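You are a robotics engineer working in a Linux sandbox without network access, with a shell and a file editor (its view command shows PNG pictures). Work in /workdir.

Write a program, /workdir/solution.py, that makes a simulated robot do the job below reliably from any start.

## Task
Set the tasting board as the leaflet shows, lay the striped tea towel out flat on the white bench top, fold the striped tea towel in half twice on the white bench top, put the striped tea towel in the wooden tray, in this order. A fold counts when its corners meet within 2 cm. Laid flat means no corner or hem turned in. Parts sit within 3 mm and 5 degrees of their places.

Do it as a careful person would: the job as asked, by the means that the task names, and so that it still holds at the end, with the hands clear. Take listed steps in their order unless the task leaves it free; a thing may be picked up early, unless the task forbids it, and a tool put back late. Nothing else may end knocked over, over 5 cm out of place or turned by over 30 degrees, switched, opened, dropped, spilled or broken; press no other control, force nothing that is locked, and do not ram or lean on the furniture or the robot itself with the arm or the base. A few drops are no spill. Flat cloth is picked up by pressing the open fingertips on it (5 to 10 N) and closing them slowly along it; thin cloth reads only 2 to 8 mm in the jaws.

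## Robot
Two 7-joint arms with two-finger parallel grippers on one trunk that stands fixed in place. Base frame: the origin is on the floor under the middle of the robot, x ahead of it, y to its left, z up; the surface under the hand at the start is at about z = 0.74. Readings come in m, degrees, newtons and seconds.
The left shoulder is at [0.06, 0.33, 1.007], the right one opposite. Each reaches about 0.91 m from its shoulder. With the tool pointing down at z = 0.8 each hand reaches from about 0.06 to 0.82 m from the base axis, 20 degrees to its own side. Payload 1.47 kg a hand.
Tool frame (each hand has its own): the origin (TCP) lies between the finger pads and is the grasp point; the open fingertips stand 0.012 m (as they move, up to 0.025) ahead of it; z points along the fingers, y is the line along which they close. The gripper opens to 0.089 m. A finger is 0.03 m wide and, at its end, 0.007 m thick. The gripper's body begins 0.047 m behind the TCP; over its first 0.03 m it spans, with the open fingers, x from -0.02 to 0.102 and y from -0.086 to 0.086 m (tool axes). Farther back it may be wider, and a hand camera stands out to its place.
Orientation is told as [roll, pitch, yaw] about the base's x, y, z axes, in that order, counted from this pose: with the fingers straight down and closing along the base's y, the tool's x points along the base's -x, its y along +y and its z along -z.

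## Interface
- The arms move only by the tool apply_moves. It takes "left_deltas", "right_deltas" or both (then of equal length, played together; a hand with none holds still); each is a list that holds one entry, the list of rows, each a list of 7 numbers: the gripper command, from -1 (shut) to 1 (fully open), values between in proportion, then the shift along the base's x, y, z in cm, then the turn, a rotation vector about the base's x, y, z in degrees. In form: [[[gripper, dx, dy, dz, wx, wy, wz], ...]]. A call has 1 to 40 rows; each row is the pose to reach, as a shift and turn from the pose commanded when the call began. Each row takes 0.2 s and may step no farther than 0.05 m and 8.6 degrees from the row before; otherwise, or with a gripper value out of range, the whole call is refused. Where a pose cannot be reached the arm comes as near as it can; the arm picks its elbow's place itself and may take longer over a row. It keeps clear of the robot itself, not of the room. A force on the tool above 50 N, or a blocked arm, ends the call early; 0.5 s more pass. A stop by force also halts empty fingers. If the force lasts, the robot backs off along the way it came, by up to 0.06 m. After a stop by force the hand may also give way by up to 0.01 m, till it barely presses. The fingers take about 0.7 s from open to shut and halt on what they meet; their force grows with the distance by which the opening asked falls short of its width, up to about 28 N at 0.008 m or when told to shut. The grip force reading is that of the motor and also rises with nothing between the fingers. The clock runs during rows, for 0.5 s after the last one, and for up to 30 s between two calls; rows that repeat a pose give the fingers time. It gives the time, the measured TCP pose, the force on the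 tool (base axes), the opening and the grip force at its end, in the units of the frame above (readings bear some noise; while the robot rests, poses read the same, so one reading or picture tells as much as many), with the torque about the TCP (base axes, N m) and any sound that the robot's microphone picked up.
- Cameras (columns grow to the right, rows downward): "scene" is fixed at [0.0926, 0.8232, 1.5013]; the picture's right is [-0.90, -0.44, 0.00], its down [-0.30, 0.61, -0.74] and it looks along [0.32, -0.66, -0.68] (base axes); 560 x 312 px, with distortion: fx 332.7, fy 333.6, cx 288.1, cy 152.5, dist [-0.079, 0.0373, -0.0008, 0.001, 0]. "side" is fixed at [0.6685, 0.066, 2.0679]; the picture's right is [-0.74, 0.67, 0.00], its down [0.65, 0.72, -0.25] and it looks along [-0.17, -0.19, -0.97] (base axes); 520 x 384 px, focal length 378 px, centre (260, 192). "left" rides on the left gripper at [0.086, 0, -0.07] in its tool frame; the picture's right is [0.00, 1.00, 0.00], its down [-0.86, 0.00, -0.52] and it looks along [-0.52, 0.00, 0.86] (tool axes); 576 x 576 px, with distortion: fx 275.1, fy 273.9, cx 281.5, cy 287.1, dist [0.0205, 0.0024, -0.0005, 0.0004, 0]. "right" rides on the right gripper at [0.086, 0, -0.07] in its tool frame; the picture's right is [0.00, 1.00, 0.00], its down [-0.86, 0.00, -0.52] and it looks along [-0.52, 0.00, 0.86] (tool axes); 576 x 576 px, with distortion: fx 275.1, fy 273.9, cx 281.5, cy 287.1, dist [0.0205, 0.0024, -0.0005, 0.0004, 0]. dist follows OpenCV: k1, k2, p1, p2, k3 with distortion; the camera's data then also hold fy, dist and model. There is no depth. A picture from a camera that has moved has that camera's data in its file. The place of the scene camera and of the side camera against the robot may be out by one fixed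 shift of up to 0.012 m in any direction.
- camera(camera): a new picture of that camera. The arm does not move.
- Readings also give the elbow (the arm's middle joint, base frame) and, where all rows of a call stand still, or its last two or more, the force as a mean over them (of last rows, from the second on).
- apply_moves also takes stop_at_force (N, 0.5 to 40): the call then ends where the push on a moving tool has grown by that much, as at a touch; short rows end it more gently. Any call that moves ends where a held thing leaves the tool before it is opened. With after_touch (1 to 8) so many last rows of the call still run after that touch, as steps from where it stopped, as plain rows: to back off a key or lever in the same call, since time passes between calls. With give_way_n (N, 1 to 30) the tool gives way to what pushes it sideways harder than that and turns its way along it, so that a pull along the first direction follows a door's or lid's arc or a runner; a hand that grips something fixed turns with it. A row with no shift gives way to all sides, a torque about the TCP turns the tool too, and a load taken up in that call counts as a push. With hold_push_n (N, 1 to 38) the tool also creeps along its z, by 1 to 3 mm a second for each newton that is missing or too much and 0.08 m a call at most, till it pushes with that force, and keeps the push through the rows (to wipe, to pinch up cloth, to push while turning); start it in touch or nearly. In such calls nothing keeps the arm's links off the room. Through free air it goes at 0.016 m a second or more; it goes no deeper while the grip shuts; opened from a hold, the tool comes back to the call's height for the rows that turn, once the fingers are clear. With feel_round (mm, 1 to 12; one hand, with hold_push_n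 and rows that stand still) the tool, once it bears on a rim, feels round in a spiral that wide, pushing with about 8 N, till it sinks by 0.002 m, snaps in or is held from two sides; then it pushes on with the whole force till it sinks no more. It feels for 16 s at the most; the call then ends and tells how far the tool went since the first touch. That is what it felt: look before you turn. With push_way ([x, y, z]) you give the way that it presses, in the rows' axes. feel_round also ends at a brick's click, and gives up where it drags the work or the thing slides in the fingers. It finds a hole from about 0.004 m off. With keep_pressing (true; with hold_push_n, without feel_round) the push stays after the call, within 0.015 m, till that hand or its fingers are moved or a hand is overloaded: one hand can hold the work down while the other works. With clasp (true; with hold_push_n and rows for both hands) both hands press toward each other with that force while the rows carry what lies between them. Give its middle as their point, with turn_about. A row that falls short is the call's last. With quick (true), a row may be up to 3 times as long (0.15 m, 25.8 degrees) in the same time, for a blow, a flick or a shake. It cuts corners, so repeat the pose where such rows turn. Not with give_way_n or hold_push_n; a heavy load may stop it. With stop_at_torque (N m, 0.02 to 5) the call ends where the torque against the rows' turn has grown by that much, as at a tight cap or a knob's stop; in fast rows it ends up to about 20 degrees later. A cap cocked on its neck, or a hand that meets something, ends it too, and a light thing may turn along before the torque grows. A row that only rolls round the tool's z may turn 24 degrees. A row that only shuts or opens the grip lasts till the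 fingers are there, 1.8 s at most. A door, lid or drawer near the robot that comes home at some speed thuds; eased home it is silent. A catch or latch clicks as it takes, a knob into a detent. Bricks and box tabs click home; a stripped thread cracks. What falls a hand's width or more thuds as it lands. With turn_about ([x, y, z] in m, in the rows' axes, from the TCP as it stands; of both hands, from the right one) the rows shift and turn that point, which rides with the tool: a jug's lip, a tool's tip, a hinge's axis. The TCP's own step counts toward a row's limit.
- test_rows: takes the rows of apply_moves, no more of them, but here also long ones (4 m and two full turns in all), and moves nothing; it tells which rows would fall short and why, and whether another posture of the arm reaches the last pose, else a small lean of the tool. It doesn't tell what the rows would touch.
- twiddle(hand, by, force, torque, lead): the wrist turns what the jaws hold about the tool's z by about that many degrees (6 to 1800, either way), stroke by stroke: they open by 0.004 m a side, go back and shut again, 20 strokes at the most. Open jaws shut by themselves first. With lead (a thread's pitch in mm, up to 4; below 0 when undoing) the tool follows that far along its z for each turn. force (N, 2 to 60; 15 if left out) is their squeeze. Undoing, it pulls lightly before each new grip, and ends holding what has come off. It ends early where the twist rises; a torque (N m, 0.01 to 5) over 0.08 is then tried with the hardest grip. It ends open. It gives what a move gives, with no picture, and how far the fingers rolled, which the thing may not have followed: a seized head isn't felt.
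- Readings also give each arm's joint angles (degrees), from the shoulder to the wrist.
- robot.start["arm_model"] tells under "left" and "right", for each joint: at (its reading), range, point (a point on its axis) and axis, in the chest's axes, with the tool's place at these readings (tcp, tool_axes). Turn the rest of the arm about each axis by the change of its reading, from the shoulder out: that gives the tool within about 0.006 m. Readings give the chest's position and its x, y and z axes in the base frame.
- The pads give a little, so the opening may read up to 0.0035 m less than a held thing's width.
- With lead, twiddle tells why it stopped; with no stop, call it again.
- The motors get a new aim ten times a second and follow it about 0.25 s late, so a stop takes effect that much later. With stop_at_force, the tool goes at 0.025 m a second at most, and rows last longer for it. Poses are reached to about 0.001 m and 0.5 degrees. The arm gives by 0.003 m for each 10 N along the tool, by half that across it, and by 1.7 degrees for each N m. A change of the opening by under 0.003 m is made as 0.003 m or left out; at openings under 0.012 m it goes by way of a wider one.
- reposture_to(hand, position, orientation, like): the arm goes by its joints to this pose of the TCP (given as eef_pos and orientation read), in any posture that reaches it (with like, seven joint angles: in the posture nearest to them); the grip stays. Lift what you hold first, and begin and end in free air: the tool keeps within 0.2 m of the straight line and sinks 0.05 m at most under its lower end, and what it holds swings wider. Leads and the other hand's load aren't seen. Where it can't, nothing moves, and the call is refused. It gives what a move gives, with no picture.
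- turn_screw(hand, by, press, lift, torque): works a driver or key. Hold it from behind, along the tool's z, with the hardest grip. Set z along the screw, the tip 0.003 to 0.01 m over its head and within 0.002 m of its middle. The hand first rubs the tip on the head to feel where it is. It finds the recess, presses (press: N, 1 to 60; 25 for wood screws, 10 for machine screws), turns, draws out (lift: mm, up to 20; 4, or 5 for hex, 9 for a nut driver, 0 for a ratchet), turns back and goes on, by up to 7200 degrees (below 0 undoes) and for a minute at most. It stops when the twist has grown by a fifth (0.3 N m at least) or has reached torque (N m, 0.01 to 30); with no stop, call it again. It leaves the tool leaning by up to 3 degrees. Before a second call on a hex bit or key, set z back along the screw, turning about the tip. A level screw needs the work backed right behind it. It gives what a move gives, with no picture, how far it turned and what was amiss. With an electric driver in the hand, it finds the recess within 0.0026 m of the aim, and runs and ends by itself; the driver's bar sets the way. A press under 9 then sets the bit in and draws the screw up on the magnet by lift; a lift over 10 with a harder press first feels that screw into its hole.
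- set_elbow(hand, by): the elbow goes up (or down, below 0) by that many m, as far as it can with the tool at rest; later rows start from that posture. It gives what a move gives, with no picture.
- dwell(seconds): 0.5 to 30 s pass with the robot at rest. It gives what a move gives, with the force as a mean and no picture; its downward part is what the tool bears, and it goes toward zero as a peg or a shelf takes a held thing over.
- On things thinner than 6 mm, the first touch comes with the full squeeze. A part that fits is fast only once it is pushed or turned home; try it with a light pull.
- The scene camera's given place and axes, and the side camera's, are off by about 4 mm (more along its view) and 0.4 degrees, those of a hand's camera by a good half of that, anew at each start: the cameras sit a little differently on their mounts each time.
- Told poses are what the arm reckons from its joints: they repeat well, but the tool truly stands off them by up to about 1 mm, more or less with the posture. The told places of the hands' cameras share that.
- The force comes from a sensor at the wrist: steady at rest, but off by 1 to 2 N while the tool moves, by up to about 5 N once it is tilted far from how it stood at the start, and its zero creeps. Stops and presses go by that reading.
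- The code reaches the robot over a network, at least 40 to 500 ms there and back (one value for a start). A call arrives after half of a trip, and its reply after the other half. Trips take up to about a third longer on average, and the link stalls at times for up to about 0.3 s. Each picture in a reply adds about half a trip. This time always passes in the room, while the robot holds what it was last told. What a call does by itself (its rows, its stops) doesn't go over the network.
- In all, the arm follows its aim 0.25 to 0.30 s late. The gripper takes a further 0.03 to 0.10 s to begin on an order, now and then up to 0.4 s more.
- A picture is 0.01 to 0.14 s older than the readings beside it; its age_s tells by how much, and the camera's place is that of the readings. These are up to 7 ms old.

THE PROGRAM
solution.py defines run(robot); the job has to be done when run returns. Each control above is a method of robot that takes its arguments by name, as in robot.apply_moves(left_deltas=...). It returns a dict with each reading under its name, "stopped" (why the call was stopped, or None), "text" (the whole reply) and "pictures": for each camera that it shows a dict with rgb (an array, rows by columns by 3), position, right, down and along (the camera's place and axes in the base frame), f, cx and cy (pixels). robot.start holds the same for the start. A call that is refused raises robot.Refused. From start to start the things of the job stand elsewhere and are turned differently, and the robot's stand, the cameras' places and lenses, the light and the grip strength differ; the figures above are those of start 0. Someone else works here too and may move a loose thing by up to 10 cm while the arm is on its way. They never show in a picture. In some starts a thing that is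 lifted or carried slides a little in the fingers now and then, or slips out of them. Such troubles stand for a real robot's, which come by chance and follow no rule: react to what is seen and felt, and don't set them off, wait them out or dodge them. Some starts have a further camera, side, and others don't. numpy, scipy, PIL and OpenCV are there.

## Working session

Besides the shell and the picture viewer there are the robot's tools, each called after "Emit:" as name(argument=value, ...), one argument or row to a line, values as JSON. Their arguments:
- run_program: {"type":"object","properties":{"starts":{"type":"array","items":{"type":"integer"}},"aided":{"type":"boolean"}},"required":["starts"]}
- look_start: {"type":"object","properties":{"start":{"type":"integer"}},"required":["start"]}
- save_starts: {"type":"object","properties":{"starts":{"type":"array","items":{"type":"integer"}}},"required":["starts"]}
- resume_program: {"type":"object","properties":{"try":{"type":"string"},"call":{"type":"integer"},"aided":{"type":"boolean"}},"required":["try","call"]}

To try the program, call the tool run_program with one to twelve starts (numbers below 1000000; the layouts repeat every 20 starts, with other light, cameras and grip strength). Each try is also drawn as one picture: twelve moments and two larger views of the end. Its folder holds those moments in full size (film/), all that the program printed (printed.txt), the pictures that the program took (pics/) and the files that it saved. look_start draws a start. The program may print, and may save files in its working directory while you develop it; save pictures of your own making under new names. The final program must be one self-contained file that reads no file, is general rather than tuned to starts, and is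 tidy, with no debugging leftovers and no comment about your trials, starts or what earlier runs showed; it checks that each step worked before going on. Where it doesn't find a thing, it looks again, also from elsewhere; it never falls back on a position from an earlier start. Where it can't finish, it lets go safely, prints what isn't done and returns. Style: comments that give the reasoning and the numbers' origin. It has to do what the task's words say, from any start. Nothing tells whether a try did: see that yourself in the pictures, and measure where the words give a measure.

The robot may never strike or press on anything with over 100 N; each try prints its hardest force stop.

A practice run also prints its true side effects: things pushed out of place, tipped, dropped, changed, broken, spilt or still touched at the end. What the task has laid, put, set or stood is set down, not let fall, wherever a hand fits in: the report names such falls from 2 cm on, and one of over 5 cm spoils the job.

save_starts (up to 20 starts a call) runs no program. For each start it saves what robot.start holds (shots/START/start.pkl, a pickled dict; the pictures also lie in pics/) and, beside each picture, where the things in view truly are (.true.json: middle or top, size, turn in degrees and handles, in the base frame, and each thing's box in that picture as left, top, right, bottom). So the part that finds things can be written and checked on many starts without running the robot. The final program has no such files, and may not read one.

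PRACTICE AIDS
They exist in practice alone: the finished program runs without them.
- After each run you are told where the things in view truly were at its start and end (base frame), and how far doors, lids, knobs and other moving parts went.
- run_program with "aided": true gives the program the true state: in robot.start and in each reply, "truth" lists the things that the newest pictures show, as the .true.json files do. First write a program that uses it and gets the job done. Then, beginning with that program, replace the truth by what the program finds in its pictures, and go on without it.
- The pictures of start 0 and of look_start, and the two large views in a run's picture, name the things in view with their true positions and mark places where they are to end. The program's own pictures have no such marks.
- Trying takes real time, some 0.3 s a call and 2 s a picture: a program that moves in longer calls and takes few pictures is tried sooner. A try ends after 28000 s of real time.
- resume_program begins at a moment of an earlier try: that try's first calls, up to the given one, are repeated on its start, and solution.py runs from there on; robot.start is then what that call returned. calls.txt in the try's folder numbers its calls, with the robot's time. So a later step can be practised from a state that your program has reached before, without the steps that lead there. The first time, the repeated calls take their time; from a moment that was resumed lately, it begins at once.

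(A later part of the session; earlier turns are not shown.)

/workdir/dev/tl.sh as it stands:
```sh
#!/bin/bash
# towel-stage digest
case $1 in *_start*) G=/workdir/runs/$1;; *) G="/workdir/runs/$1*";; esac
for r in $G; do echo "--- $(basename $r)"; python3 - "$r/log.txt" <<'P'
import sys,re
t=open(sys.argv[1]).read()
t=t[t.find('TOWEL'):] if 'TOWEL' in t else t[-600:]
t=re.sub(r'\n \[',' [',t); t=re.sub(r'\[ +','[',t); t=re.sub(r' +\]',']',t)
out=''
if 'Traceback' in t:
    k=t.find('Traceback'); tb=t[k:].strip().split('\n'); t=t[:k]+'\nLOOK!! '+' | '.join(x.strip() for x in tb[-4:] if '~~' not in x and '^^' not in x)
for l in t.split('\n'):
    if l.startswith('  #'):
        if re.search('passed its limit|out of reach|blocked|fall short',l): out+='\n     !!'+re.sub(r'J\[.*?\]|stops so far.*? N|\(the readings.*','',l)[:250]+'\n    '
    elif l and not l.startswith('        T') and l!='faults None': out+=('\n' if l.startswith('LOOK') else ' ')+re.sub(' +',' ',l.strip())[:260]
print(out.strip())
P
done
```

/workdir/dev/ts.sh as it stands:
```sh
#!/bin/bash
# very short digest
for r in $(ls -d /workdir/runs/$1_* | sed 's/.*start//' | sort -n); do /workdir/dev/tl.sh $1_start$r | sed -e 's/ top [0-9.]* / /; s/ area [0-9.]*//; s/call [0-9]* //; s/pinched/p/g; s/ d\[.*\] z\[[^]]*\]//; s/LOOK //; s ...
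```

Emit:
run_program(
  starts=[0,1,3,4,5,8,9,10,13,14,17,18],
  aided=true,
)

```text
start 0: the program ran to its end; ended at 730 s after 288 calls; force stops 0; side effects: none; picture: runs/032_start0/film.png
truly, at the start (base frame, m): tasting board middle [0.501, 0.073, 0.749], turned 26.0 degrees; brewing cup middle [0.514, 0.37, 0.768], turned 99.0 degrees; china lid middle [0.496, 0.254, 0.754], turned 95.0 degrees; tasting bowl middle [0.343, 0.229, 0.759], turned -60.0 degrees; tasting bowl middle [0.247, 0.19, 0.759], turned -71.0 degrees; tasting bowl middle [0.342, 0.011, 0.759], turned 95.0 degrees; striped tea towel middle [0.503, -0.167, 0.758], its own corners [[0.417, -0.168, 0.741], [0.482, -0.193, 0.741], [0.578, -0.112, 0.741], [0.514, -0.115, 0.744]], 22% lying open; white bench top top [0.546, -0.16, 0.74], turned -90.0 degrees; towel tray top [0.386, -0.52, 0.745], turned -90.0 degrees; wooden tray middle [0.386, -0.52, 0.752], turned -90.0 degrees; leaflet middle [0.743, 0.142, 0.873], turned -90.0 degrees
truly, at the end (base frame, m): tasting board middle [0.5, 0.073, 0.749], turned 26.0 degrees; brewing cup middle [0.453, 0.089, 0.779], turned 99.0 degrees; china lid middle [0.452, 0.089, 0.814], turned 92.0 degrees; tasting bowl middle [0.483, 0.026, 0.771], turned -83.0 degrees; tasting bowl middle [0.517, 0.121, 0.771], turned 99.0 degrees; tasting bowl middle [0.548, 0.057, 0.771], turned 114.0 degrees; striped tea towel middle [0.298, -0.24, 0.748], its own corners [[0.261, -0.46, 0.753], [0.401, -0.316, 0.752], [0.271, -0.015, 0.741], [0.399, -0.192, 0.741]], 48% lying open; white bench top top [0.546, -0.16, 0.74], turned -90.0 degrees; towel tray top [0.386, -0.52, 0.745], turned -90.0 degrees

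start 1: the program ran to its end; ended at 763 s after 275 calls; force stops 0; side effects: none; picture: runs/032_start1/film.png
truly, at the start (base frame, m): tasting board middle [0.505, 0.132, 0.749], turned -46.0 degrees; brewing cup middle [0.336, 0.132, 0.768], turned 135.0 degrees; china lid middle [0.234, 0.358, 0.754], turned -179.0 degrees; tasting bowl middle [0.438, 0.343, 0.759], turned 151.0 degrees; tasting bowl middle [0.344, 0.368, 0.759], turned 130.0 degrees; tasting bowl middle [0.338, 0.269, 0.759], turned -158.0 degrees; striped tea towel middle [0.433, -0.199, 0.756], its own corners [[0.332, -0.192, 0.741], [0.423, -0.214, 0.741], [0.531, -0.133, 0.741], [0.419, -0.15, 0.752]], 24% lying open; white bench top top [0.546, -0.16, 0.74], turned -90.0 degrees; towel tray top [0.386, -0.52, 0.745], turned -90.0 degrees; leaflet middle [0.742, 0.129, 0.873], turned -88.0 degrees; wooden tray middle [0.386, -0.52, 0.752], turned -90.0 degrees
truly, at the end (base frame, m): tasting board middle [0.505, 0.131, 0.749], turned -46.0 degrees; brewing cup middle [0.505, 0.182, 0.779], turned 137.0 degrees; china lid middle [0.505, 0.181, 0.814], turned 168.0 degrees; tasting bowl middle [0.504, 0.081, 0.771], turned 104.0 degrees; tasting bowl middle [0.455, 0.133, 0.771], turned 134.0 degrees; tasting bowl middle [0.555, 0.129, 0.771], turned -168.0 degrees; striped tea towel middle [0.305, -0.241, 0.749], its own corners [[0.451, -0.182, 0.756], [0.276, -0.021, 0.741], [0.422, -0.339, 0.741], [0.229, -0.445, 0.746]], 52% lying open; white bench top top [0.546, -0.16, 0.74], turned -90.0 degrees; towel tray top [0.386, -0.52, 0.745], turned -90.0 degrees

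start 3: the program ran to its end; ended at 648 s after 263 calls; force stops 0; side effects: none; picture: runs/032_start3/film.png
truly, at the start (base frame, m): tasting board middle [0.583, 0.112, 0.749], turned 179.0 degrees; brewing cup middle [0.564, 0.255, 0.768], turned 172.0 degrees; china lid middle [0.415, 0.252, 0.754], turned 2.0 degrees; tasting bowl middle [0.383, -0.015, 0.759], turned -121.0 degrees; tasting bowl middle [0.432, 0.157, 0.759], turned 177.0 degrees; tasting bowl middle [0.25, 0.005, 0.759], turned -81.0 degrees; striped tea towel middle [0.526, -0.081, 0.757], its own corners [[0.446, -0.067, 0.741], [0.502, -0.118, 0.741], [0.645, -0.032, 0.741], [0.522, -0.014, 0.744]], 23% lying open; white bench top top [0.596, -0.16, 0.74], turned -90.0 degrees; towel tray top [0.436, -0.52, 0.745], turned -90.0 degrees; leaflet middle [0.799, 0.156, 0.873], turned -95.0 degrees; wooden tray middle [0.436, -0.52, 0.752], turned -90.0 degrees
truly, at the end (base frame, m): tasting board middle [0.583, 0.112, 0.749], turned 179.0 degrees; brewing cup middle [0.618, 0.077, 0.779], turned 164.0 degrees; china lid middle [0.618, 0.077, 0.814], turned 5.0 degrees; tasting bowl middle [0.547, 0.147, 0.771], turned -94.0 degrees; tasting bowl middle [0.619, 0.147, 0.771], turned 25.0 degrees; tasting bowl middle [0.546, 0.078, 0.771], turned -94.0 degrees; striped tea towel middle [0.422, -0.497, 0.757], its own corners [[0.437, -0.407, 0.741], [0.493, -0.408, 0.767], [0.518, -0.454, 0.747], [0.517, -0.449, 0.746]], 28% lying open; white bench top top [0.596, -0.16, 0.74], turned -90.0 degrees; towel tray top [0.436, -0.521, 0.745], turned -90.0 degrees; wooden tray middle [0.436, -0.521, 0.752], turned -90.0 degrees

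start 4: the program ran to its end; ended at 724 s after 292 calls; force stops 0; side effects: none; picture: runs/032_start4/film.png
truly, at the start (base frame, m): tasting board middle [0.512, -0.007, 0.749], turned 179.0 degrees; brewing cup middle [0.446, 0.149, 0.768], turned 73.0 degrees; china lid middle [0.458, 0.266, 0.754], turned -172.0 degrees; tasting bowl middle [0.335, -0.107, 0.759], turned -127.0 degrees; tasting bowl middle [0.285, 0.079, 0.759], turned 95.0 degrees; tasting bowl middle [0.278, 0.232, 0.759], turned 101.0 degrees; striped tea towel middle [0.459, -0.218, 0.757], its own corners [[0.379, -0.211, 0.741], [0.446, -0.241, 0.741], [0.583, -0.15, 0.741], [0.445, -0.109, 0.741]], 24% lying open; white bench top top [0.546, -0.21, 0.74], turned -90.0 degrees; towel tray top [0.386, -0.57, 0.745], turned -90.0 degrees; leaflet middle [0.729, 0.011, 0.873], turned -91.0 degrees; wooden tray middle [0.386, -0.57, 0.752], turned -90.0 degrees
truly, at the end (base frame, m): tasting board middle [0.512, -0.007, 0.749], turned 179.0 degrees; brewing cup middle [0.547, -0.043, 0.779], turned 75.0 degrees; china lid middle [0.547, -0.042, 0.814], turned -176.0 degrees; tasting bowl middle [0.55, 0.028, 0.771], turned -146.0 degrees; tasting bowl middle [0.476, -0.04, 0.771], turned 123.0 degrees; tasting bowl middle [0.477, 0.029, 0.771], turned 89.0 degrees; striped tea towel middle [0.291, -0.263, 0.748], its own corners [[0.311, -0.476, 0.761], [0.385, -0.32, 0.747], [0.285, -0.033, 0.741], [0.394, -0.2, 0.767]], 36% lying open; white bench top top [0.546, -0.21, 0.74], turned -90.0 degrees; towel tray top [0.386, -0.57, 0.745], turned -90.0 degrees

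start 5: the program ran to its end; ended at 755 s after 328 calls; force stops 0; side effects: none; picture: runs/032_start5/film.png
truly, at the start (base frame, m): tasting board middle [0.651, 0.256, 0.749], turned 151.0 degrees; brewing cup middle [0.492, 0.22, 0.768], turned 170.0 degrees; china lid middle [0.42, 0.317, 0.754], turned 108.0 degrees; tasting bowl middle [0.391, 0.201, 0.759], turned 76.0 degrees; tasting bowl middle [0.686, 0.418, 0.759], turned -22.0 degrees; tasting bowl middle [0.509, 0.432, 0.759], turned 153.0 degrees; striped tea towel middle [0.548, -0.063, 0.76], its own corners [[0.46, -0.046, 0.741], [0.513, -0.093, 0.741], [0.665, 0.002, 0.741], [0.54, -0.085, 0.795]], 20% lying open; white bench top top [0.696, -0.06, 0.74], turned -90.0 degrees; towel tray top [0.536, -0.42, 0.745], turned -90.0 degrees; wooden tray middle [0.536, -0.42, 0.752], turned -90.0 degrees
truly, at the end (base frame, m): tasting board middle [0.651, 0.256, 0.749], turned 151.0 degrees; brewing cup middle [0.665, 0.208, 0.779], turned 173.0 degrees; china lid middle [0.666, 0.208, 0.814], turned 106.0 degrees; tasting bowl middle [0.637, 0.304, 0.771], turned 79.0 degrees; tasting bowl middle [0.603, 0.243, 0.771], turned -24.0 degrees; tasting bowl middle [0.7, 0.269, 0.771], turned 70.0 degrees; striped tea towel middle [0.434, -0.128, 0.752], its own corners [[0.425, -0.347, 0.747], [0.514, -0.244, 0.743], [0.429, 0.067, 0.743], [0.48, -0.056, 0.751]], 33% lying open; white bench top top [0.696, -0.06, 0.74], turned -90.0 degrees; towel tray top [0.536, -0.42, 0.745], turned -90.0 degrees

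start 8: the program ran to its end; ended at 581 s after 223 calls; force stops 0; side effects: none; picture: runs/032_start8/film.png
truly, at the start (base frame, m): tasting board middle [0.524, 0.118, 0.749], turned 106.0 degrees; brewing cup middle [0.497, 0.322, 0.768], turned -82.0 degrees; china lid middle [0.433, 0.419, 0.754], turned 178.0 degrees; tasting bowl middle [0.361, 0.05, 0.759], turned -70.0 degrees; tasting bowl middle [0.383, 0.283, 0.759], turned 55.0 degrees; tasting bowl middle [0.608, 0.324, 0.759], turned -44.0 degrees; striped tea towel middle [0.513, -0.127, 0.759], its own corners [[0.415, -0.148, 0.741], [0.499, -0.173, 0.741], [0.575, -0.02, 0.742], [0.468, -0.05, 0.741]], 21% lying open; white bench top top [0.646, -0.11, 0.74], turned -90.0 degrees; towel tray top [0.486, -0.47, 0.745], turned -90.0 degrees; leaflet middle [0.84, 0.258, 0.873], turned -93.0 degrees
truly, at the end (base frame, m): tasting board middle [0.523, 0.118, 0.749], turned 106.0 degrees; brewing cup middle [0.499, 0.073, 0.779], turned -79.0 degrees; china lid middle [0.499, 0.073, 0.814], turned -180.0 degrees; tasting bowl middle [0.546, 0.162, 0.771], turned -46.0 degrees; tasting bowl middle [0.567, 0.093, 0.771], turned -178.0 degrees; tasting bowl middle [0.479, 0.142, 0.771], turned 45.0 degrees; striped tea towel middle [0.489, -0.446, 0.749], its own corners [[0.581, -0.385, 0.764], [0.58, -0.364, 0.757], [0.575, -0.363, 0.768], [0.579, -0.383, 0.756]], 27% lying open; white bench top top [0.646, -0.11, 0.74], turned -90.0 degrees; towel tray top [0.486, -0.47, 0.745], turned -90.0 degrees; wooden tray middle [0.486, -0.47, 0.752], turned -90.0 degrees

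start 9: the program ran to its end; ended at 525 s after 239 calls; force stops 0; side effects: none; picture: runs/032_start9/film.png
truly, at the start (base frame, m): tasting board middle [0.669, 0.124, 0.749], turned -179.0 degrees; brewing cup middle [0.614, 0.273, 0.768], turned 154.0 degrees; china lid middle [0.581, 0.426, 0.754], turned 150.0 degrees; tasting bowl middle [0.5, 0.229, 0.759], turned -66.0 degrees; tasting bowl middle [0.512, 0.322, 0.759], turned 120.0 degrees; tasting bowl middle [0.473, 0.136, 0.759], turned -37.0 degrees; striped tea towel middle [0.608, -0.115, 0.758], its own corners [[0.53, -0.09, 0.741], [0.586, -0.147, 0.741], [0.713, -0.08, 0.741], [0.606, -0.015, 0.741]], 22% lying open; white bench top top [0.696, -0.11, 0.74], turned -90.0 degrees; towel tray top [0.536, -0.47, 0.745], turned -90.0 degrees; wooden tray middle [0.536, -0.47, 0.752], turned -90.0 degrees
truly, at the end (base frame, m): tasting board middle [0.669, 0.123, 0.749], turned -179.0 degrees; brewing cup middle [0.706, 0.089, 0.779], turned 117.0 degrees; china lid middle [0.705, 0.089, 0.814], turned 150.0 degrees; tasting bowl middle [0.704, 0.16, 0.771], turned -166.0 degrees; tasting bowl middle [0.633, 0.158, 0.771], turned 106.0 degrees; tasting bowl middle [0.634, 0.088, 0.771], turned -13.0 degrees; striped tea towel middle [0.538, -0.449, 0.75], its own corners [[0.629, -0.374, 0.75], [0.63, -0.376, 0.749], [0.636, -0.379, 0.747], [0.627, -0.391, 0.756]], 26% lying open; white bench top top [0.696, -0.11, 0.74], turned -90.0 degrees; towel tray top [0.536, -0.47, 0.745], turned -90.0 degrees; wooden tray middle [0.536, -0.47, 0.752], turned -90.0 degrees

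start 10: the program ran to its end; ended at 707 s after 304 calls; force stops 0; side effects: none; picture: runs/032_start10/film.png
truly, at the start (base frame, m): tasting board middle [0.507, 0.13, 0.749], turned 41.0 degrees; brewing cup middle [0.547, 0.336, 0.768], turned 107.0 degrees; china lid middle [0.453, 0.405, 0.754], turned 104.0 degrees; tasting bowl middle [0.267, 0.035, 0.759], turned -72.0 degrees; tasting bowl middle [0.346, 0.282, 0.759], turned 105.0 degrees; tasting bowl middle [0.331, 0.186, 0.759], turned -143.0 degrees; striped tea towel middle [0.477, -0.116, 0.759], its own corners [[0.368, -0.102, 0.741], [0.441, -0.15, 0.741], [0.564, -0.042, 0.741], [0.512, -0.023, 0.741]], 21% lying open; white bench top top [0.546, -0.11, 0.74], turned -90.0 degrees; towel tray top [0.386, -0.47, 0.745], turned -90.0 degrees; leaflet middle [0.781, 0.211, 0.873], turned -90.0 degrees; wooden tray middle [0.386, -0.47, 0.752], turned -90.0 degrees
truly, at the end (base frame, m): tasting board middle [0.507, 0.131, 0.749], turned 41.0 degrees; brewing cup middle [0.457, 0.134, 0.779], turned 101.0 degrees; china lid middle [0.457, 0.134, 0.814], turned 104.0 degrees; tasting bowl middle [0.511, 0.181, 0.771], turned 114.0 degrees; tasting bowl middle [0.503, 0.081, 0.771], turned -110.0 degrees; tasting bowl middle [0.557, 0.128, 0.771], turned -145.0 degrees; striped tea towel middle [0.285, -0.216, 0.756], its own corners [[0.256, -0.403, 0.746], [0.273, -0.327, 0.751], [0.308, 0.02, 0.741], [0.342, -0.214, 0.754]], 25% lying open; white bench top top [0.546, -0.11, 0.74], turned -90.0 degrees; towel tray top [0.386, -0.47, 0.745], turned -90.0 degrees

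start 13: the program ran to its end; ended at 604 s after 241 calls; force stops 0; side effects: none; picture: runs/032_start13/film.png
truly, at the start (base frame, m): tasting board middle [0.631, 0.199, 0.749], turned -5.0 degrees; brewing cup middle [0.652, 0.419, 0.768], turned 30.0 degrees; china lid middle [0.712, 0.511, 0.754], turned -106.0 degrees; tasting bowl middle [0.485, 0.395, 0.759], turned -62.0 degrees; tasting bowl middle [0.459, 0.487, 0.759], turned -19.0 degrees; tasting bowl middle [0.446, 0.115, 0.759], turned -171.0 degrees; striped tea towel middle [0.6, -0.014, 0.757], its own corners [[0.501, -0.031, 0.741], [0.583, -0.05, 0.741], [0.686, 0.082, 0.741], [0.561, 0.1, 0.741]], 26% lying open; white bench top top [0.696, -0.01, 0.74], turned -90.0 degrees; towel tray top [0.536, -0.37, 0.745], turned -90.0 degrees; wooden tray middle [0.536, -0.37, 0.752], turned -90.0 degrees
truly, at the end (base frame, m): tasting board middle [0.631, 0.2, 0.749], turned -5.0 degrees; brewing cup middle [0.597, 0.238, 0.779], turned 27.0 degrees; china lid middle [0.597, 0.237, 0.814], turned -109.0 degrees; tasting bowl middle [0.664, 0.162, 0.771], turned -109.0 degrees; tasting bowl middle [0.669, 0.231, 0.771], turned -163.0 degrees; tasting bowl middle [0.592, 0.168, 0.771], turned -107.0 degrees; striped tea towel middle [0.544, -0.348, 0.751], its own corners [[0.621, -0.264, 0.768], [0.63, -0.274, 0.746], [0.66, -0.301, 0.746], [0.617, -0.28, 0.756]], 27% lying open; white bench top top [0.696, -0.01, 0.74], turned -90.0 degrees; towel tray top [0.536, -0.37, 0.745], turned -90.0 degrees; wooden tray middle [0.536, -0.37, 0.752], turned -90.0 degrees

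start 14: the program ran to its end; ended at 619 s after 247 calls; force stops 0; side effects: none; picture: runs/032_start14/film.png
truly, at the start (base frame, m): tasting board middle [0.574, 0.12, 0.749], turned -62.0 degrees; brewing cup middle [0.542, 0.282, 0.768], turned 51.0 degrees; china lid middle [0.384, 0.382, 0.754], turned -15.0 degrees; tasting bowl middle [0.373, 0.283, 0.759], turned 93.0 degrees; tasting bowl middle [0.666, 0.305, 0.759], turned 22.0 degrees; tasting bowl middle [0.397, -0.005, 0.759], turned -37.0 degrees; striped tea towel middle [0.534, -0.127, 0.759], its own corners [[0.448, -0.13, 0.741], [0.516, -0.167, 0.741], [0.669, -0.044, 0.741], [0.539, -0.015, 0.742]], 23% lying open; white bench top top [0.646, -0.11, 0.74], turned -90.0 degrees; towel tray top [0.486, -0.47, 0.745], turned -90.0 degrees; wooden tray middle [0.486, -0.47, 0.752], turned -90.0 degrees
truly, at the end (base frame, m): tasting board middle [0.574, 0.12, 0.749], turned -62.0 degrees; brewing cup middle [0.587, 0.168, 0.779], turned 50.0 degrees; china lid middle [0.587, 0.168, 0.814], turned -19.0 degrees; tasting bowl middle [0.525, 0.136, 0.771], turned -4.0 degrees; tasting bowl middle [0.56, 0.072, 0.771], turned 20.0 degrees; tasting bowl middle [0.621, 0.104, 0.771], turned 83.0 degrees; striped tea towel middle [0.483, -0.416, 0.754], its own corners [[0.471, -0.271, 0.741], [0.496, -0.357, 0.741], [0.612, -0.377, 0.746], [0.595, -0.394, 0.75]], 36% lying open; white bench top top [0.646, -0.11, 0.74], turned -90.0 degrees; towel tray top [0.486, -0.47, 0.745], turned -90.0 degrees; wooden tray middle [0.486, -0.47, 0.752], turned -90.0 degrees

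start 17: the program ran to its end; ended at 720 s after 292 calls; force stops 0; side effects: none; picture: runs/032_start17/film.png
truly, at the start (base frame, m): tasting board middle [0.591, 0.163, 0.749], turned -52.0 degrees; brewing cup middle [0.32, 0.247, 0.768], turned 129.0 degrees; china lid middle [0.374, 0.398, 0.754], turned -143.0 degrees; tasting bowl middle [0.568, 0.366, 0.759], turned -45.0 degrees; tasting bowl middle [0.547, 0.469, 0.759], turned 90.0 degrees; tasting bowl middle [0.402, 0.068, 0.759], turned -79.0 degrees; striped tea towel middle [0.546, -0.079, 0.759], its own corners [[0.454, -0.07, 0.741], [0.518, -0.122, 0.741], [0.644, -0.033, 0.749], [0.539, -0.071, 0.769]], 22% lying open; white bench top top [0.646, -0.06, 0.74], turned -90.0 degrees; towel tray top [0.486, -0.42, 0.745], turned -90.0 degrees; leaflet middle [0.858, 0.259, 0.873], turned -89.0 degrees; wooden tray middle [0.486, -0.42, 0.752], turned -90.0 degrees
truly, at the end (base frame, m): tasting board middle [0.59, 0.163, 0.749], turned -52.0 degrees; brewing cup middle [0.596, 0.213, 0.779], turned 129.0 degrees; china lid middle [0.596, 0.214, 0.814], turned -145.0 degrees; tasting bowl middle [0.584, 0.114, 0.771], turned -42.0 degrees; tasting bowl middle [0.541, 0.169, 0.771], turned 11.0 degrees; tasting bowl middle [0.64, 0.157, 0.771], turned -96.0 degrees; striped tea towel middle [0.399, -0.137, 0.747], its own corners [[0.4, -0.346, 0.751], [0.552, -0.225, 0.741], [0.37, 0.094, 0.744], [0.512, -0.073, 0.741]], 52% lying open; white bench top top [0.646, -0.06, 0.74], turned -90.0 degrees; towel tray top [0.486, -0.42, 0.745], turned -90.0 degrees

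start 18: the program ran to its end; ended at 627 s after 253 calls; force stops 0; side effects: none; picture: runs/032_start18/film.png
truly, at the start (base frame, m): tasting board middle [0.503, 0.227, 0.749], turned -136.0 degrees; brewing cup middle [0.421, 0.39, 0.768], turned -24.0 degrees; china lid middle [0.303, 0.38, 0.754], turned -175.0 degrees; tasting bowl middle [0.287, 0.04, 0.759], turned -82.0 degrees; tasting bowl middle [0.589, 0.411, 0.759], turned 178.0 degrees; tasting bowl middle [0.253, 0.223, 0.759], turned -89.0 degrees; striped tea towel middle [0.394, -0.056, 0.755], its own corners [[0.299, -0.063, 0.741], [0.381, -0.094, 0.741], [0.497, 0.015, 0.741], [0.384, 0.078, 0.741]], 28% lying open; white bench top top [0.546, -0.06, 0.74], turned -90.0 degrees; towel tray top [0.386, -0.42, 0.745], turned -90.0 degrees; wooden tray middle [0.386, -0.42, 0.752], turned -90.0 degrees; leaflet middle [0.754, 0.171, 0.873], turned -92.0 degrees
truly, at the end (base frame, m): tasting board middle [0.503, 0.226, 0.749], turned -136.0 degrees; brewing cup middle [0.553, 0.226, 0.779], turned -23.0 degrees; china lid middle [0.553, 0.227, 0.814], turned 176.0 degrees; tasting bowl middle [0.452, 0.226, 0.771], turned -60.0 degrees; tasting bowl middle [0.501, 0.176, 0.771], turned 112.0 degrees; tasting bowl middle [0.505, 0.276, 0.771], turned -179.0 degrees; striped tea towel middle [0.389, -0.393, 0.75], its own corners [[0.487, -0.325, 0.746], [0.472, -0.338, 0.752], [0.483, -0.326, 0.75], [0.476, -0.311, 0.774]], 27% lying open; white bench top top [0.546, -0.06, 0.74], turned -90.0 degrees; towel tray top [0.386, -0.42, 0.745], turned -90.0 degrees; wooden tray middle [0.386, -0.42, 0.752], turned -90.0 degrees
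```

```bash
cd /workdir; dev/ts.sh 032 100 1500 | sed 's/corners.*RES/RES/; s/F \[[^]]*\]/F/g'
```

```text
#0||first=away turn=1|1 0.22 l 39 c0@46 p49 tr l|2 0.23 NW r 39 c2@19 p 0.0112 S2957 l0u r0u tr r|3 0.31 l 53 c0@12 p84 S3743 r0u l0u tr l|4 0.35 r 87 c2@3 p28 S4687 l0u r0c|5 0.51|6 0.53 l 67 c1@31 p24 tr l|7 0.27 r 93 c2@39 p35 S3278 l0u r0c tr r|8 0.34 l 30 c0@5 p32 S4026 r0c l0u|9 0.41|10 0.41 l 70 c1@31 p32 tr l|11 0.39 r 79 c3@16 p28 S4266 l0u r0c|12 0.51|13 0.54 l 92 c2@2 p32 tr l|14 0.45 r 89 c0@3 p32 S4576 l180c r0c|15 0.46|16 0.47 l 67 c2@12 p28 tr l|17 0.43 r 81 c0@1 p28 S4732 l0u r0c|18 0.45|19 0.48|LOOK!! v=W.spread_out(); log('FLAT',A.reply['clock'],*[f'{k}={PAR[k]}' for k in ('up','gapl','lmode'
#1||first=away turn=1|1 0.24 l 89 c2@45 p 0.0112 tr l|2 0.34 r 83 c0@39 p31 S3829 l0c r0c tr l|3 0.3 r 80 c0@6 p28 S4006 l0c r0c|4 0.6|5 0.63 l 82 c2@62 p36 tr l|6 0.34 NW r 77 c0@67 p81 S3773 l180c r0c tr l|7 0.36 NW r 72 c0@52 p45 S4044 l180c r0u|8 0.46|9 0.49 l 61 c2@3 p31 tr l|10 0.36 r 54 c0@2 p36 S4525 l0u r0u|11 0.44|12 0.53 l 75 c1@29 p25 tr l|13 0.39 r 86 c3@37 p53 S3866 l0u r0c tr r|14 0.36 l 75 c1@5 p31 S3627 r0c l180c tr l|15 0.42 r 80 c3@3 p28 S4095 l180c r0c|16 0.49|17 0.52|LOOK!! v=W.spread_out(); log('FLAT',A.reply['clock'],*[f'{k}={PAR[k]}' for k in ('up','gapl','lmode'
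#3||first=away turn=1|1 0.23 l 72 c3@30 p72 tr l|2 0.39 r 55 c1@9 p41 SLIPPED 0.0067 0 EXC the cloth slipped from the fingers|3 0.21 l 60 c1@4 p32 tr l|4 0.39 r 86 c3@3 p29 S4718 l0u r0c|5 0.5|6 0.51 l 92 c2@3 p29 tr l|7 0.31 r 45 c0@39 p43 S4661 l180c r0u|8 0.51 r 93 c3@3 p41 S2484 l90c r0c|9 0.95 F HEM c1@4 c0@7 p23 0.0032|10 0.85 slide 0.08981 2|11 1.0 F FLAT 497.7 up=0.05 gapl=0.07 lmode=shut inside=0.05 ro|12 0.51 RES f1 pairs 8 5 all 298 fit [194. 288.] box [199. 298.] RES tray pairs 90 56 all 94 fit [182. 190.] box [194. 198.] corners [0.491 -0.43 0.75] (-54,
#4||first=out turn=1|1 0.24 l 92 c3@3 p32 tr l|2 0.51 r 93 c1@4 p29 S4341 l180c r0c|3 0.5|4 0.53 l 93 c0@5 p23 tr l|5 0.35 NW r 93 c2@2 p29 S4519 l180c r0c|6 0.47 r 92 c1@2 p16 SLIPPED 0.0023 0 EXC the cloth slipped from the fingers|7 0.14 l 45 c3@16 p 0.0104 tr l|8 0.19 NW r 35 c2@6 p88 S3422 l0u r0u tr r|9 0.28 l 71 c0@12 p29 S3827 r0u l0u tr l|10 0.34 r 55 c2@10 p32 S4704 l0u r0u|11 0.51 r 92 c1@2 p07 p79 S2539 l0u r0c|12 0.43 r 38 c1@3 p32 tr r|13 0.29 l 44 c2@62 p32 S2427 r0u l0u tr l|14 0.3 r 88 c0@7 p29 S3932 l0u r0c|15 0.33|16 0.36|LOOK!! v=W.spread_out(); log('FLAT',A.reply['clock'],*[f'{k}={PAR[k]}' for k in ('up','gapl','lmode'
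#5||first=out turn=1|1 0.2 l 84 c2@27 p33 tr l|2 0.31 NW r 55 c0@52 p48 S3586 l0c r0u tr l|3 0.35 NW r 89 c0@87 p44 S3562 l0c r180c tr r|4 0.32 l 81 c2@12 p33 S359 r180c l0c tr l|5 0.41 NW r 57 c0@86 p33 S3993 l0c r0u|6 0.53|7 0.55 l 78 c2@46 p37 tr l|8 0.27 NW r 77 c0@1 p37 S3142 l180c r0c tr l|9 0.27 NW r 53 c0@7 p41 S3819 l180c r0u tr r|10 0.31 l 32 c2@31 p37 S3975 r0u l0u|11 0.31|12 0.33 l 78 c2@91 p44 tr l|13 0.27 NW r 70 c1@4 p37 S3708 l180c r0u tr l|14 0.3 NW r 62 c0@13 p41 S4087 l180c r0u|15 0.32|16 0.33|LOOK!! v=W.spread_out(); log('FLAT',A.reply['clock'],*[f'{k}={PAR[k]}' for k in ('up','gapl','lmode'
#8||first=out turn=1|1 0.21 l 48 c0@36 p75 tr l|2 0.4 NW r 62 c2@9 p 0.0128 S3985 l0u r0u|3 0.44|4 0.47 l 95 c3@2 p32 tr l|5 0.43 r 84 c1@1 p29 S4461 l180c r0c|6 0.46 r 91 c2@2 p32 S2365 l90c r0c|7 0.81 slide 0.1097 2|8 1.0 F FLAT 437.9 up=0.03 gapl=0.058 lmode=shut inside=0.035 r|9 0.51 RES f1 pairs 6 8 all 296 fit [196. 292.] box [200. 296.] RES tray pairs 8 12 all 24 fit [161. 195.] box [164. 202.] corners [0.579 -0.374 0.761] (2,-
#9||first=out turn=0|1 0.22 r 75 c2@17 p4 tr r|2 0.36 l 91 c0@6 p28 S4058 r0c l0c|3 0.39 r 92 c1@1 p32 S2262 l0c r0c|4 0.74 slide 0.1239 2|5 0.93 F HEM c0@11 c1@11 p32 0.0028|6 0.85 slide 0.09616 2|7 1.0 F FLAT 397.7 up=0.05 gapl=0.07 lmode=press inside=0.035 r|8 0.51 RES f1 pairs 13 9 all 303 fit [193. 289.] box [198. 294.] RES tray pairs 18 7 all 18 fit [145. 194.] box [150. 203.] corners [0.631 -0.38 0.75] (-2,6,
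#10||first=away turn=0|1 0.21 l 61 c0@23 p31 tr l|2 0.35 NW r 61 c2@12 p48 S4576 l0u r0u|3 0.5 r 92 c1@2 p31 S2709 l0u r0c|4 0.61 r 91 c1@29 p36 tr r|5 0.38 NW l 89 c3@6 p29 S4184 r0c l0c|6 0.52|7 0.52 l 66 c0@2 p31 tr l|8 0.36 r 78 c3@5 p36 S309 l0u r0c tr r|9 0.37 l 38 c1@44 p48 S3966 r0c l0u|10 0.44|11 0.47 l 84 c2@2 p31 tr l|12 0.32 NW r 53 c0@8 p 0.0108 S4564 l180c r0u|13 0.46|14 0.53 l 38 c2@28 p19 tr l|15 0.31 r 69 c0@72 p84 S4143 l0u r0u|16 0.23|17 0.25|LOOK!! v=W.spread_out(); log('FLAT',A.reply['clock'],*[f'{k}={PAR[k]}' for k in ('up','gapl','lmode'
#13||first=out turn=1|1 0.26 l 97 c3@3 p31 tr l|2 0.45 NW r 83 c1@4 p48 S4323 l180c r0c|3 0.44|4 0.5 l 94 c0@8 p31 tr l|5 0.38 NW r 78 c2@2 p37 S4326 l180c r0c|6 0.43 r 91 c1@3 p31 S2357 l90c r0c|7 0.79 slide 0.1143 2|8 1.0 F FLAT 466.3 up=0.05 gapl=0.058 lmode=press inside=0.035 r|9 0.52 RES f1 pairs 15 11 all 308 fit [194. 290.] box [198. 300.] RES tray pairs 20 40 all 58 fit [157. 209.] box [166. 230.] corners [0.632 -0.28 0.754] (-11
#14||first=out turn=1|1 0.23 l 84 c3@3 p28 tr l|2 0.36 r 49 c1@43 p87 S4134 l180c r0u|3 0.5|4 0.52 l 93 c0@3 p28 tr l|5 0.4 r 91 c2@94 p28 S3801 l180c r0c tr l|6 0.41 r 80 c2@1 p28 S4561 l180c r0c|7 0.48 r 90 c1@2 p28 S2224 l90c r0c|8 0.82 slide 0.1036 2|9 0.99 F FLAT 479.9 up=0.05 gapl=0.07 lmode=press inside=0.035 ro|10 0.52 RES f1 pairs 14 9 all 306 fit [195. 291.] box [200. 297.] RES tray pairs 175 118 all 176 fit [191. 235.] box [214. 292.] corners [0.544 -0.35 0.744] (
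#17||first=away turn=1|1 0.25 l 76 c2@41 p63 tr l|2 0.29 r 84 c0@18 p89 S3687 l0c r0c tr l|3 0.29 r 68 c0@7 p33 S4107 l0c r0u|4 0.49|5 0.54 l 95 c1@3 p26 tr l|6 0.5 r 92 c3@1 p26 S4321 l180c r0c|7 0.44|8 0.46 l 92 c2@2 p4 tr l|9 0.37 r 70 c0@41 p43 S4439 l180c r0u|10 0.51|11 0.52 l 90 c1@1 p26 tr l|12 0.4 r 91 c3@1 p26 S4409 l180c r0c|13 0.46|14 0.49 l 90 c2@3 p26 tr l|15 0.35 r 48 c0@52 p5 S4221 l180c r0u|16 0.46|17 0.55 l 72 c2@18 p43 tr l|18 0.33 r 85 c0@1 p36 S448 l0u r0c|19 0.48|20 0.52|LOOK!! v=W.spread_out(); log('FLAT',A.reply['clock'],*[f'{k}={PAR[k]}' for k in ('up','gapl','lmode'
#18||first=away turn=0|1 0.28 l 61 c2@47 p32 tr l|2 0.28 r 45 c0@5 p 0.0108 S455 l0u r0u|3 0.5|4 0.53 l 91 c1@2 p32 tr l|5 0.53 r 87 c3@2 p29 S431 l180c r0c|6 0.49 r 94 c0@1 p29 S221 l180c r0c|7 0.92 F HEM c2@3 c3@9 p29 0.0029|8 0.84 slide 0.09355 2|9 1.0 F FLAT 487.8 up=0.03 gapl=0.07 lmode=press inside=0.05 ro|10 0.52 RES f1 pairs 10 2 all 295 fit [193. 290.] box [198. 293.] RES tray pairs 33 16 all 35 fit [164. 196.] box [167. 206.] corners [0.48 -0.325 0.756] (8,0
```

```bash
cd /workdir; ls; ls src dev; wc -l src/*.py dev/*.py; ls runs | tail -15
```

```text
__pycache__
dev
mk.sh
pics
runs
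shots
solution.py
src
start0
v
dev:
_bench.py
b1.py
b2.py
base0.py
bb.sh
bl.sh
dbg.py
draw.py
f1.py
f2.py
kin.py
lay.py
ld.py
lg.sh
mock.py
mont.py
ov.py
pin.py
r1.py
r2.py
src_026
src_031
t2.py
t3.py
t4.py
t5.py
t6.py
t_edge.py
t_room.py
t_sw.py
t_tips.py
t_tray.py
t_turn.py
tl.sh
ts.sh
vw.py
x1.py
x2.py
x3.py
x4.py
x5.py
x6.py
x7.py
x8.py
x_common.py
xc.py

src:
10_motion.py
20_camera.py
30_room.py
35_bench.py
40_board.py
50_towel_see.py
60_cloth.py
70_towel.py
80_fold.py
   263 src/10_motion.py
   131 src/20_camera.py
   216 src/30_room.py
   106 src/35_bench.py
   331 src/40_board.py
    94 src/50_towel_see.py
   167 src/60_cloth.py
   273 src/70_towel.py
    97 src/80_fold.py
     1 dev/_bench.py
     8 dev/b1.py
     9 dev/b2.py
    87 dev/base0.py
    38 dev/dbg.py
    55 dev/draw.py
    11 dev/f1.py
    17 dev/f2.py
    37 dev/kin.py
    11 dev/lay.py
    19 dev/ld.py
    73 dev/mock.py
    19 dev/mont.py
    14 dev/ov.py
    13 dev/pin.py
    13 dev/r1.py
    22 dev/r2.py
    15 dev/t2.py
    18 dev/t3.py
    13 dev/t4.py
    41 dev/t5.py
    10 dev/t6.py
    21 dev/t_edge.py
    26 dev/t_room.py
    12 dev/t_sw.py
    11 dev/t_tips.py
    20 dev/t_tray.py
    22 dev/t_turn.py
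    16 dev/vw.py
    12 dev/x1.py
     7 dev/x2.py
   115 dev/x3.py
   129 dev/x4.py
    44 dev/x5.py
    42 dev/x6.py
    27 dev/x7.py
    35 dev/x8.py
    68 dev/x_common.py
   114 dev/xc.py
  2943 total
031_start5
031_start8
031_start9
032_start0
032_start1
032_start10
032_start13
032_start14
032_start17
032_start18
032_start3
032_start4
032_start5
032_start8
032_start9
```

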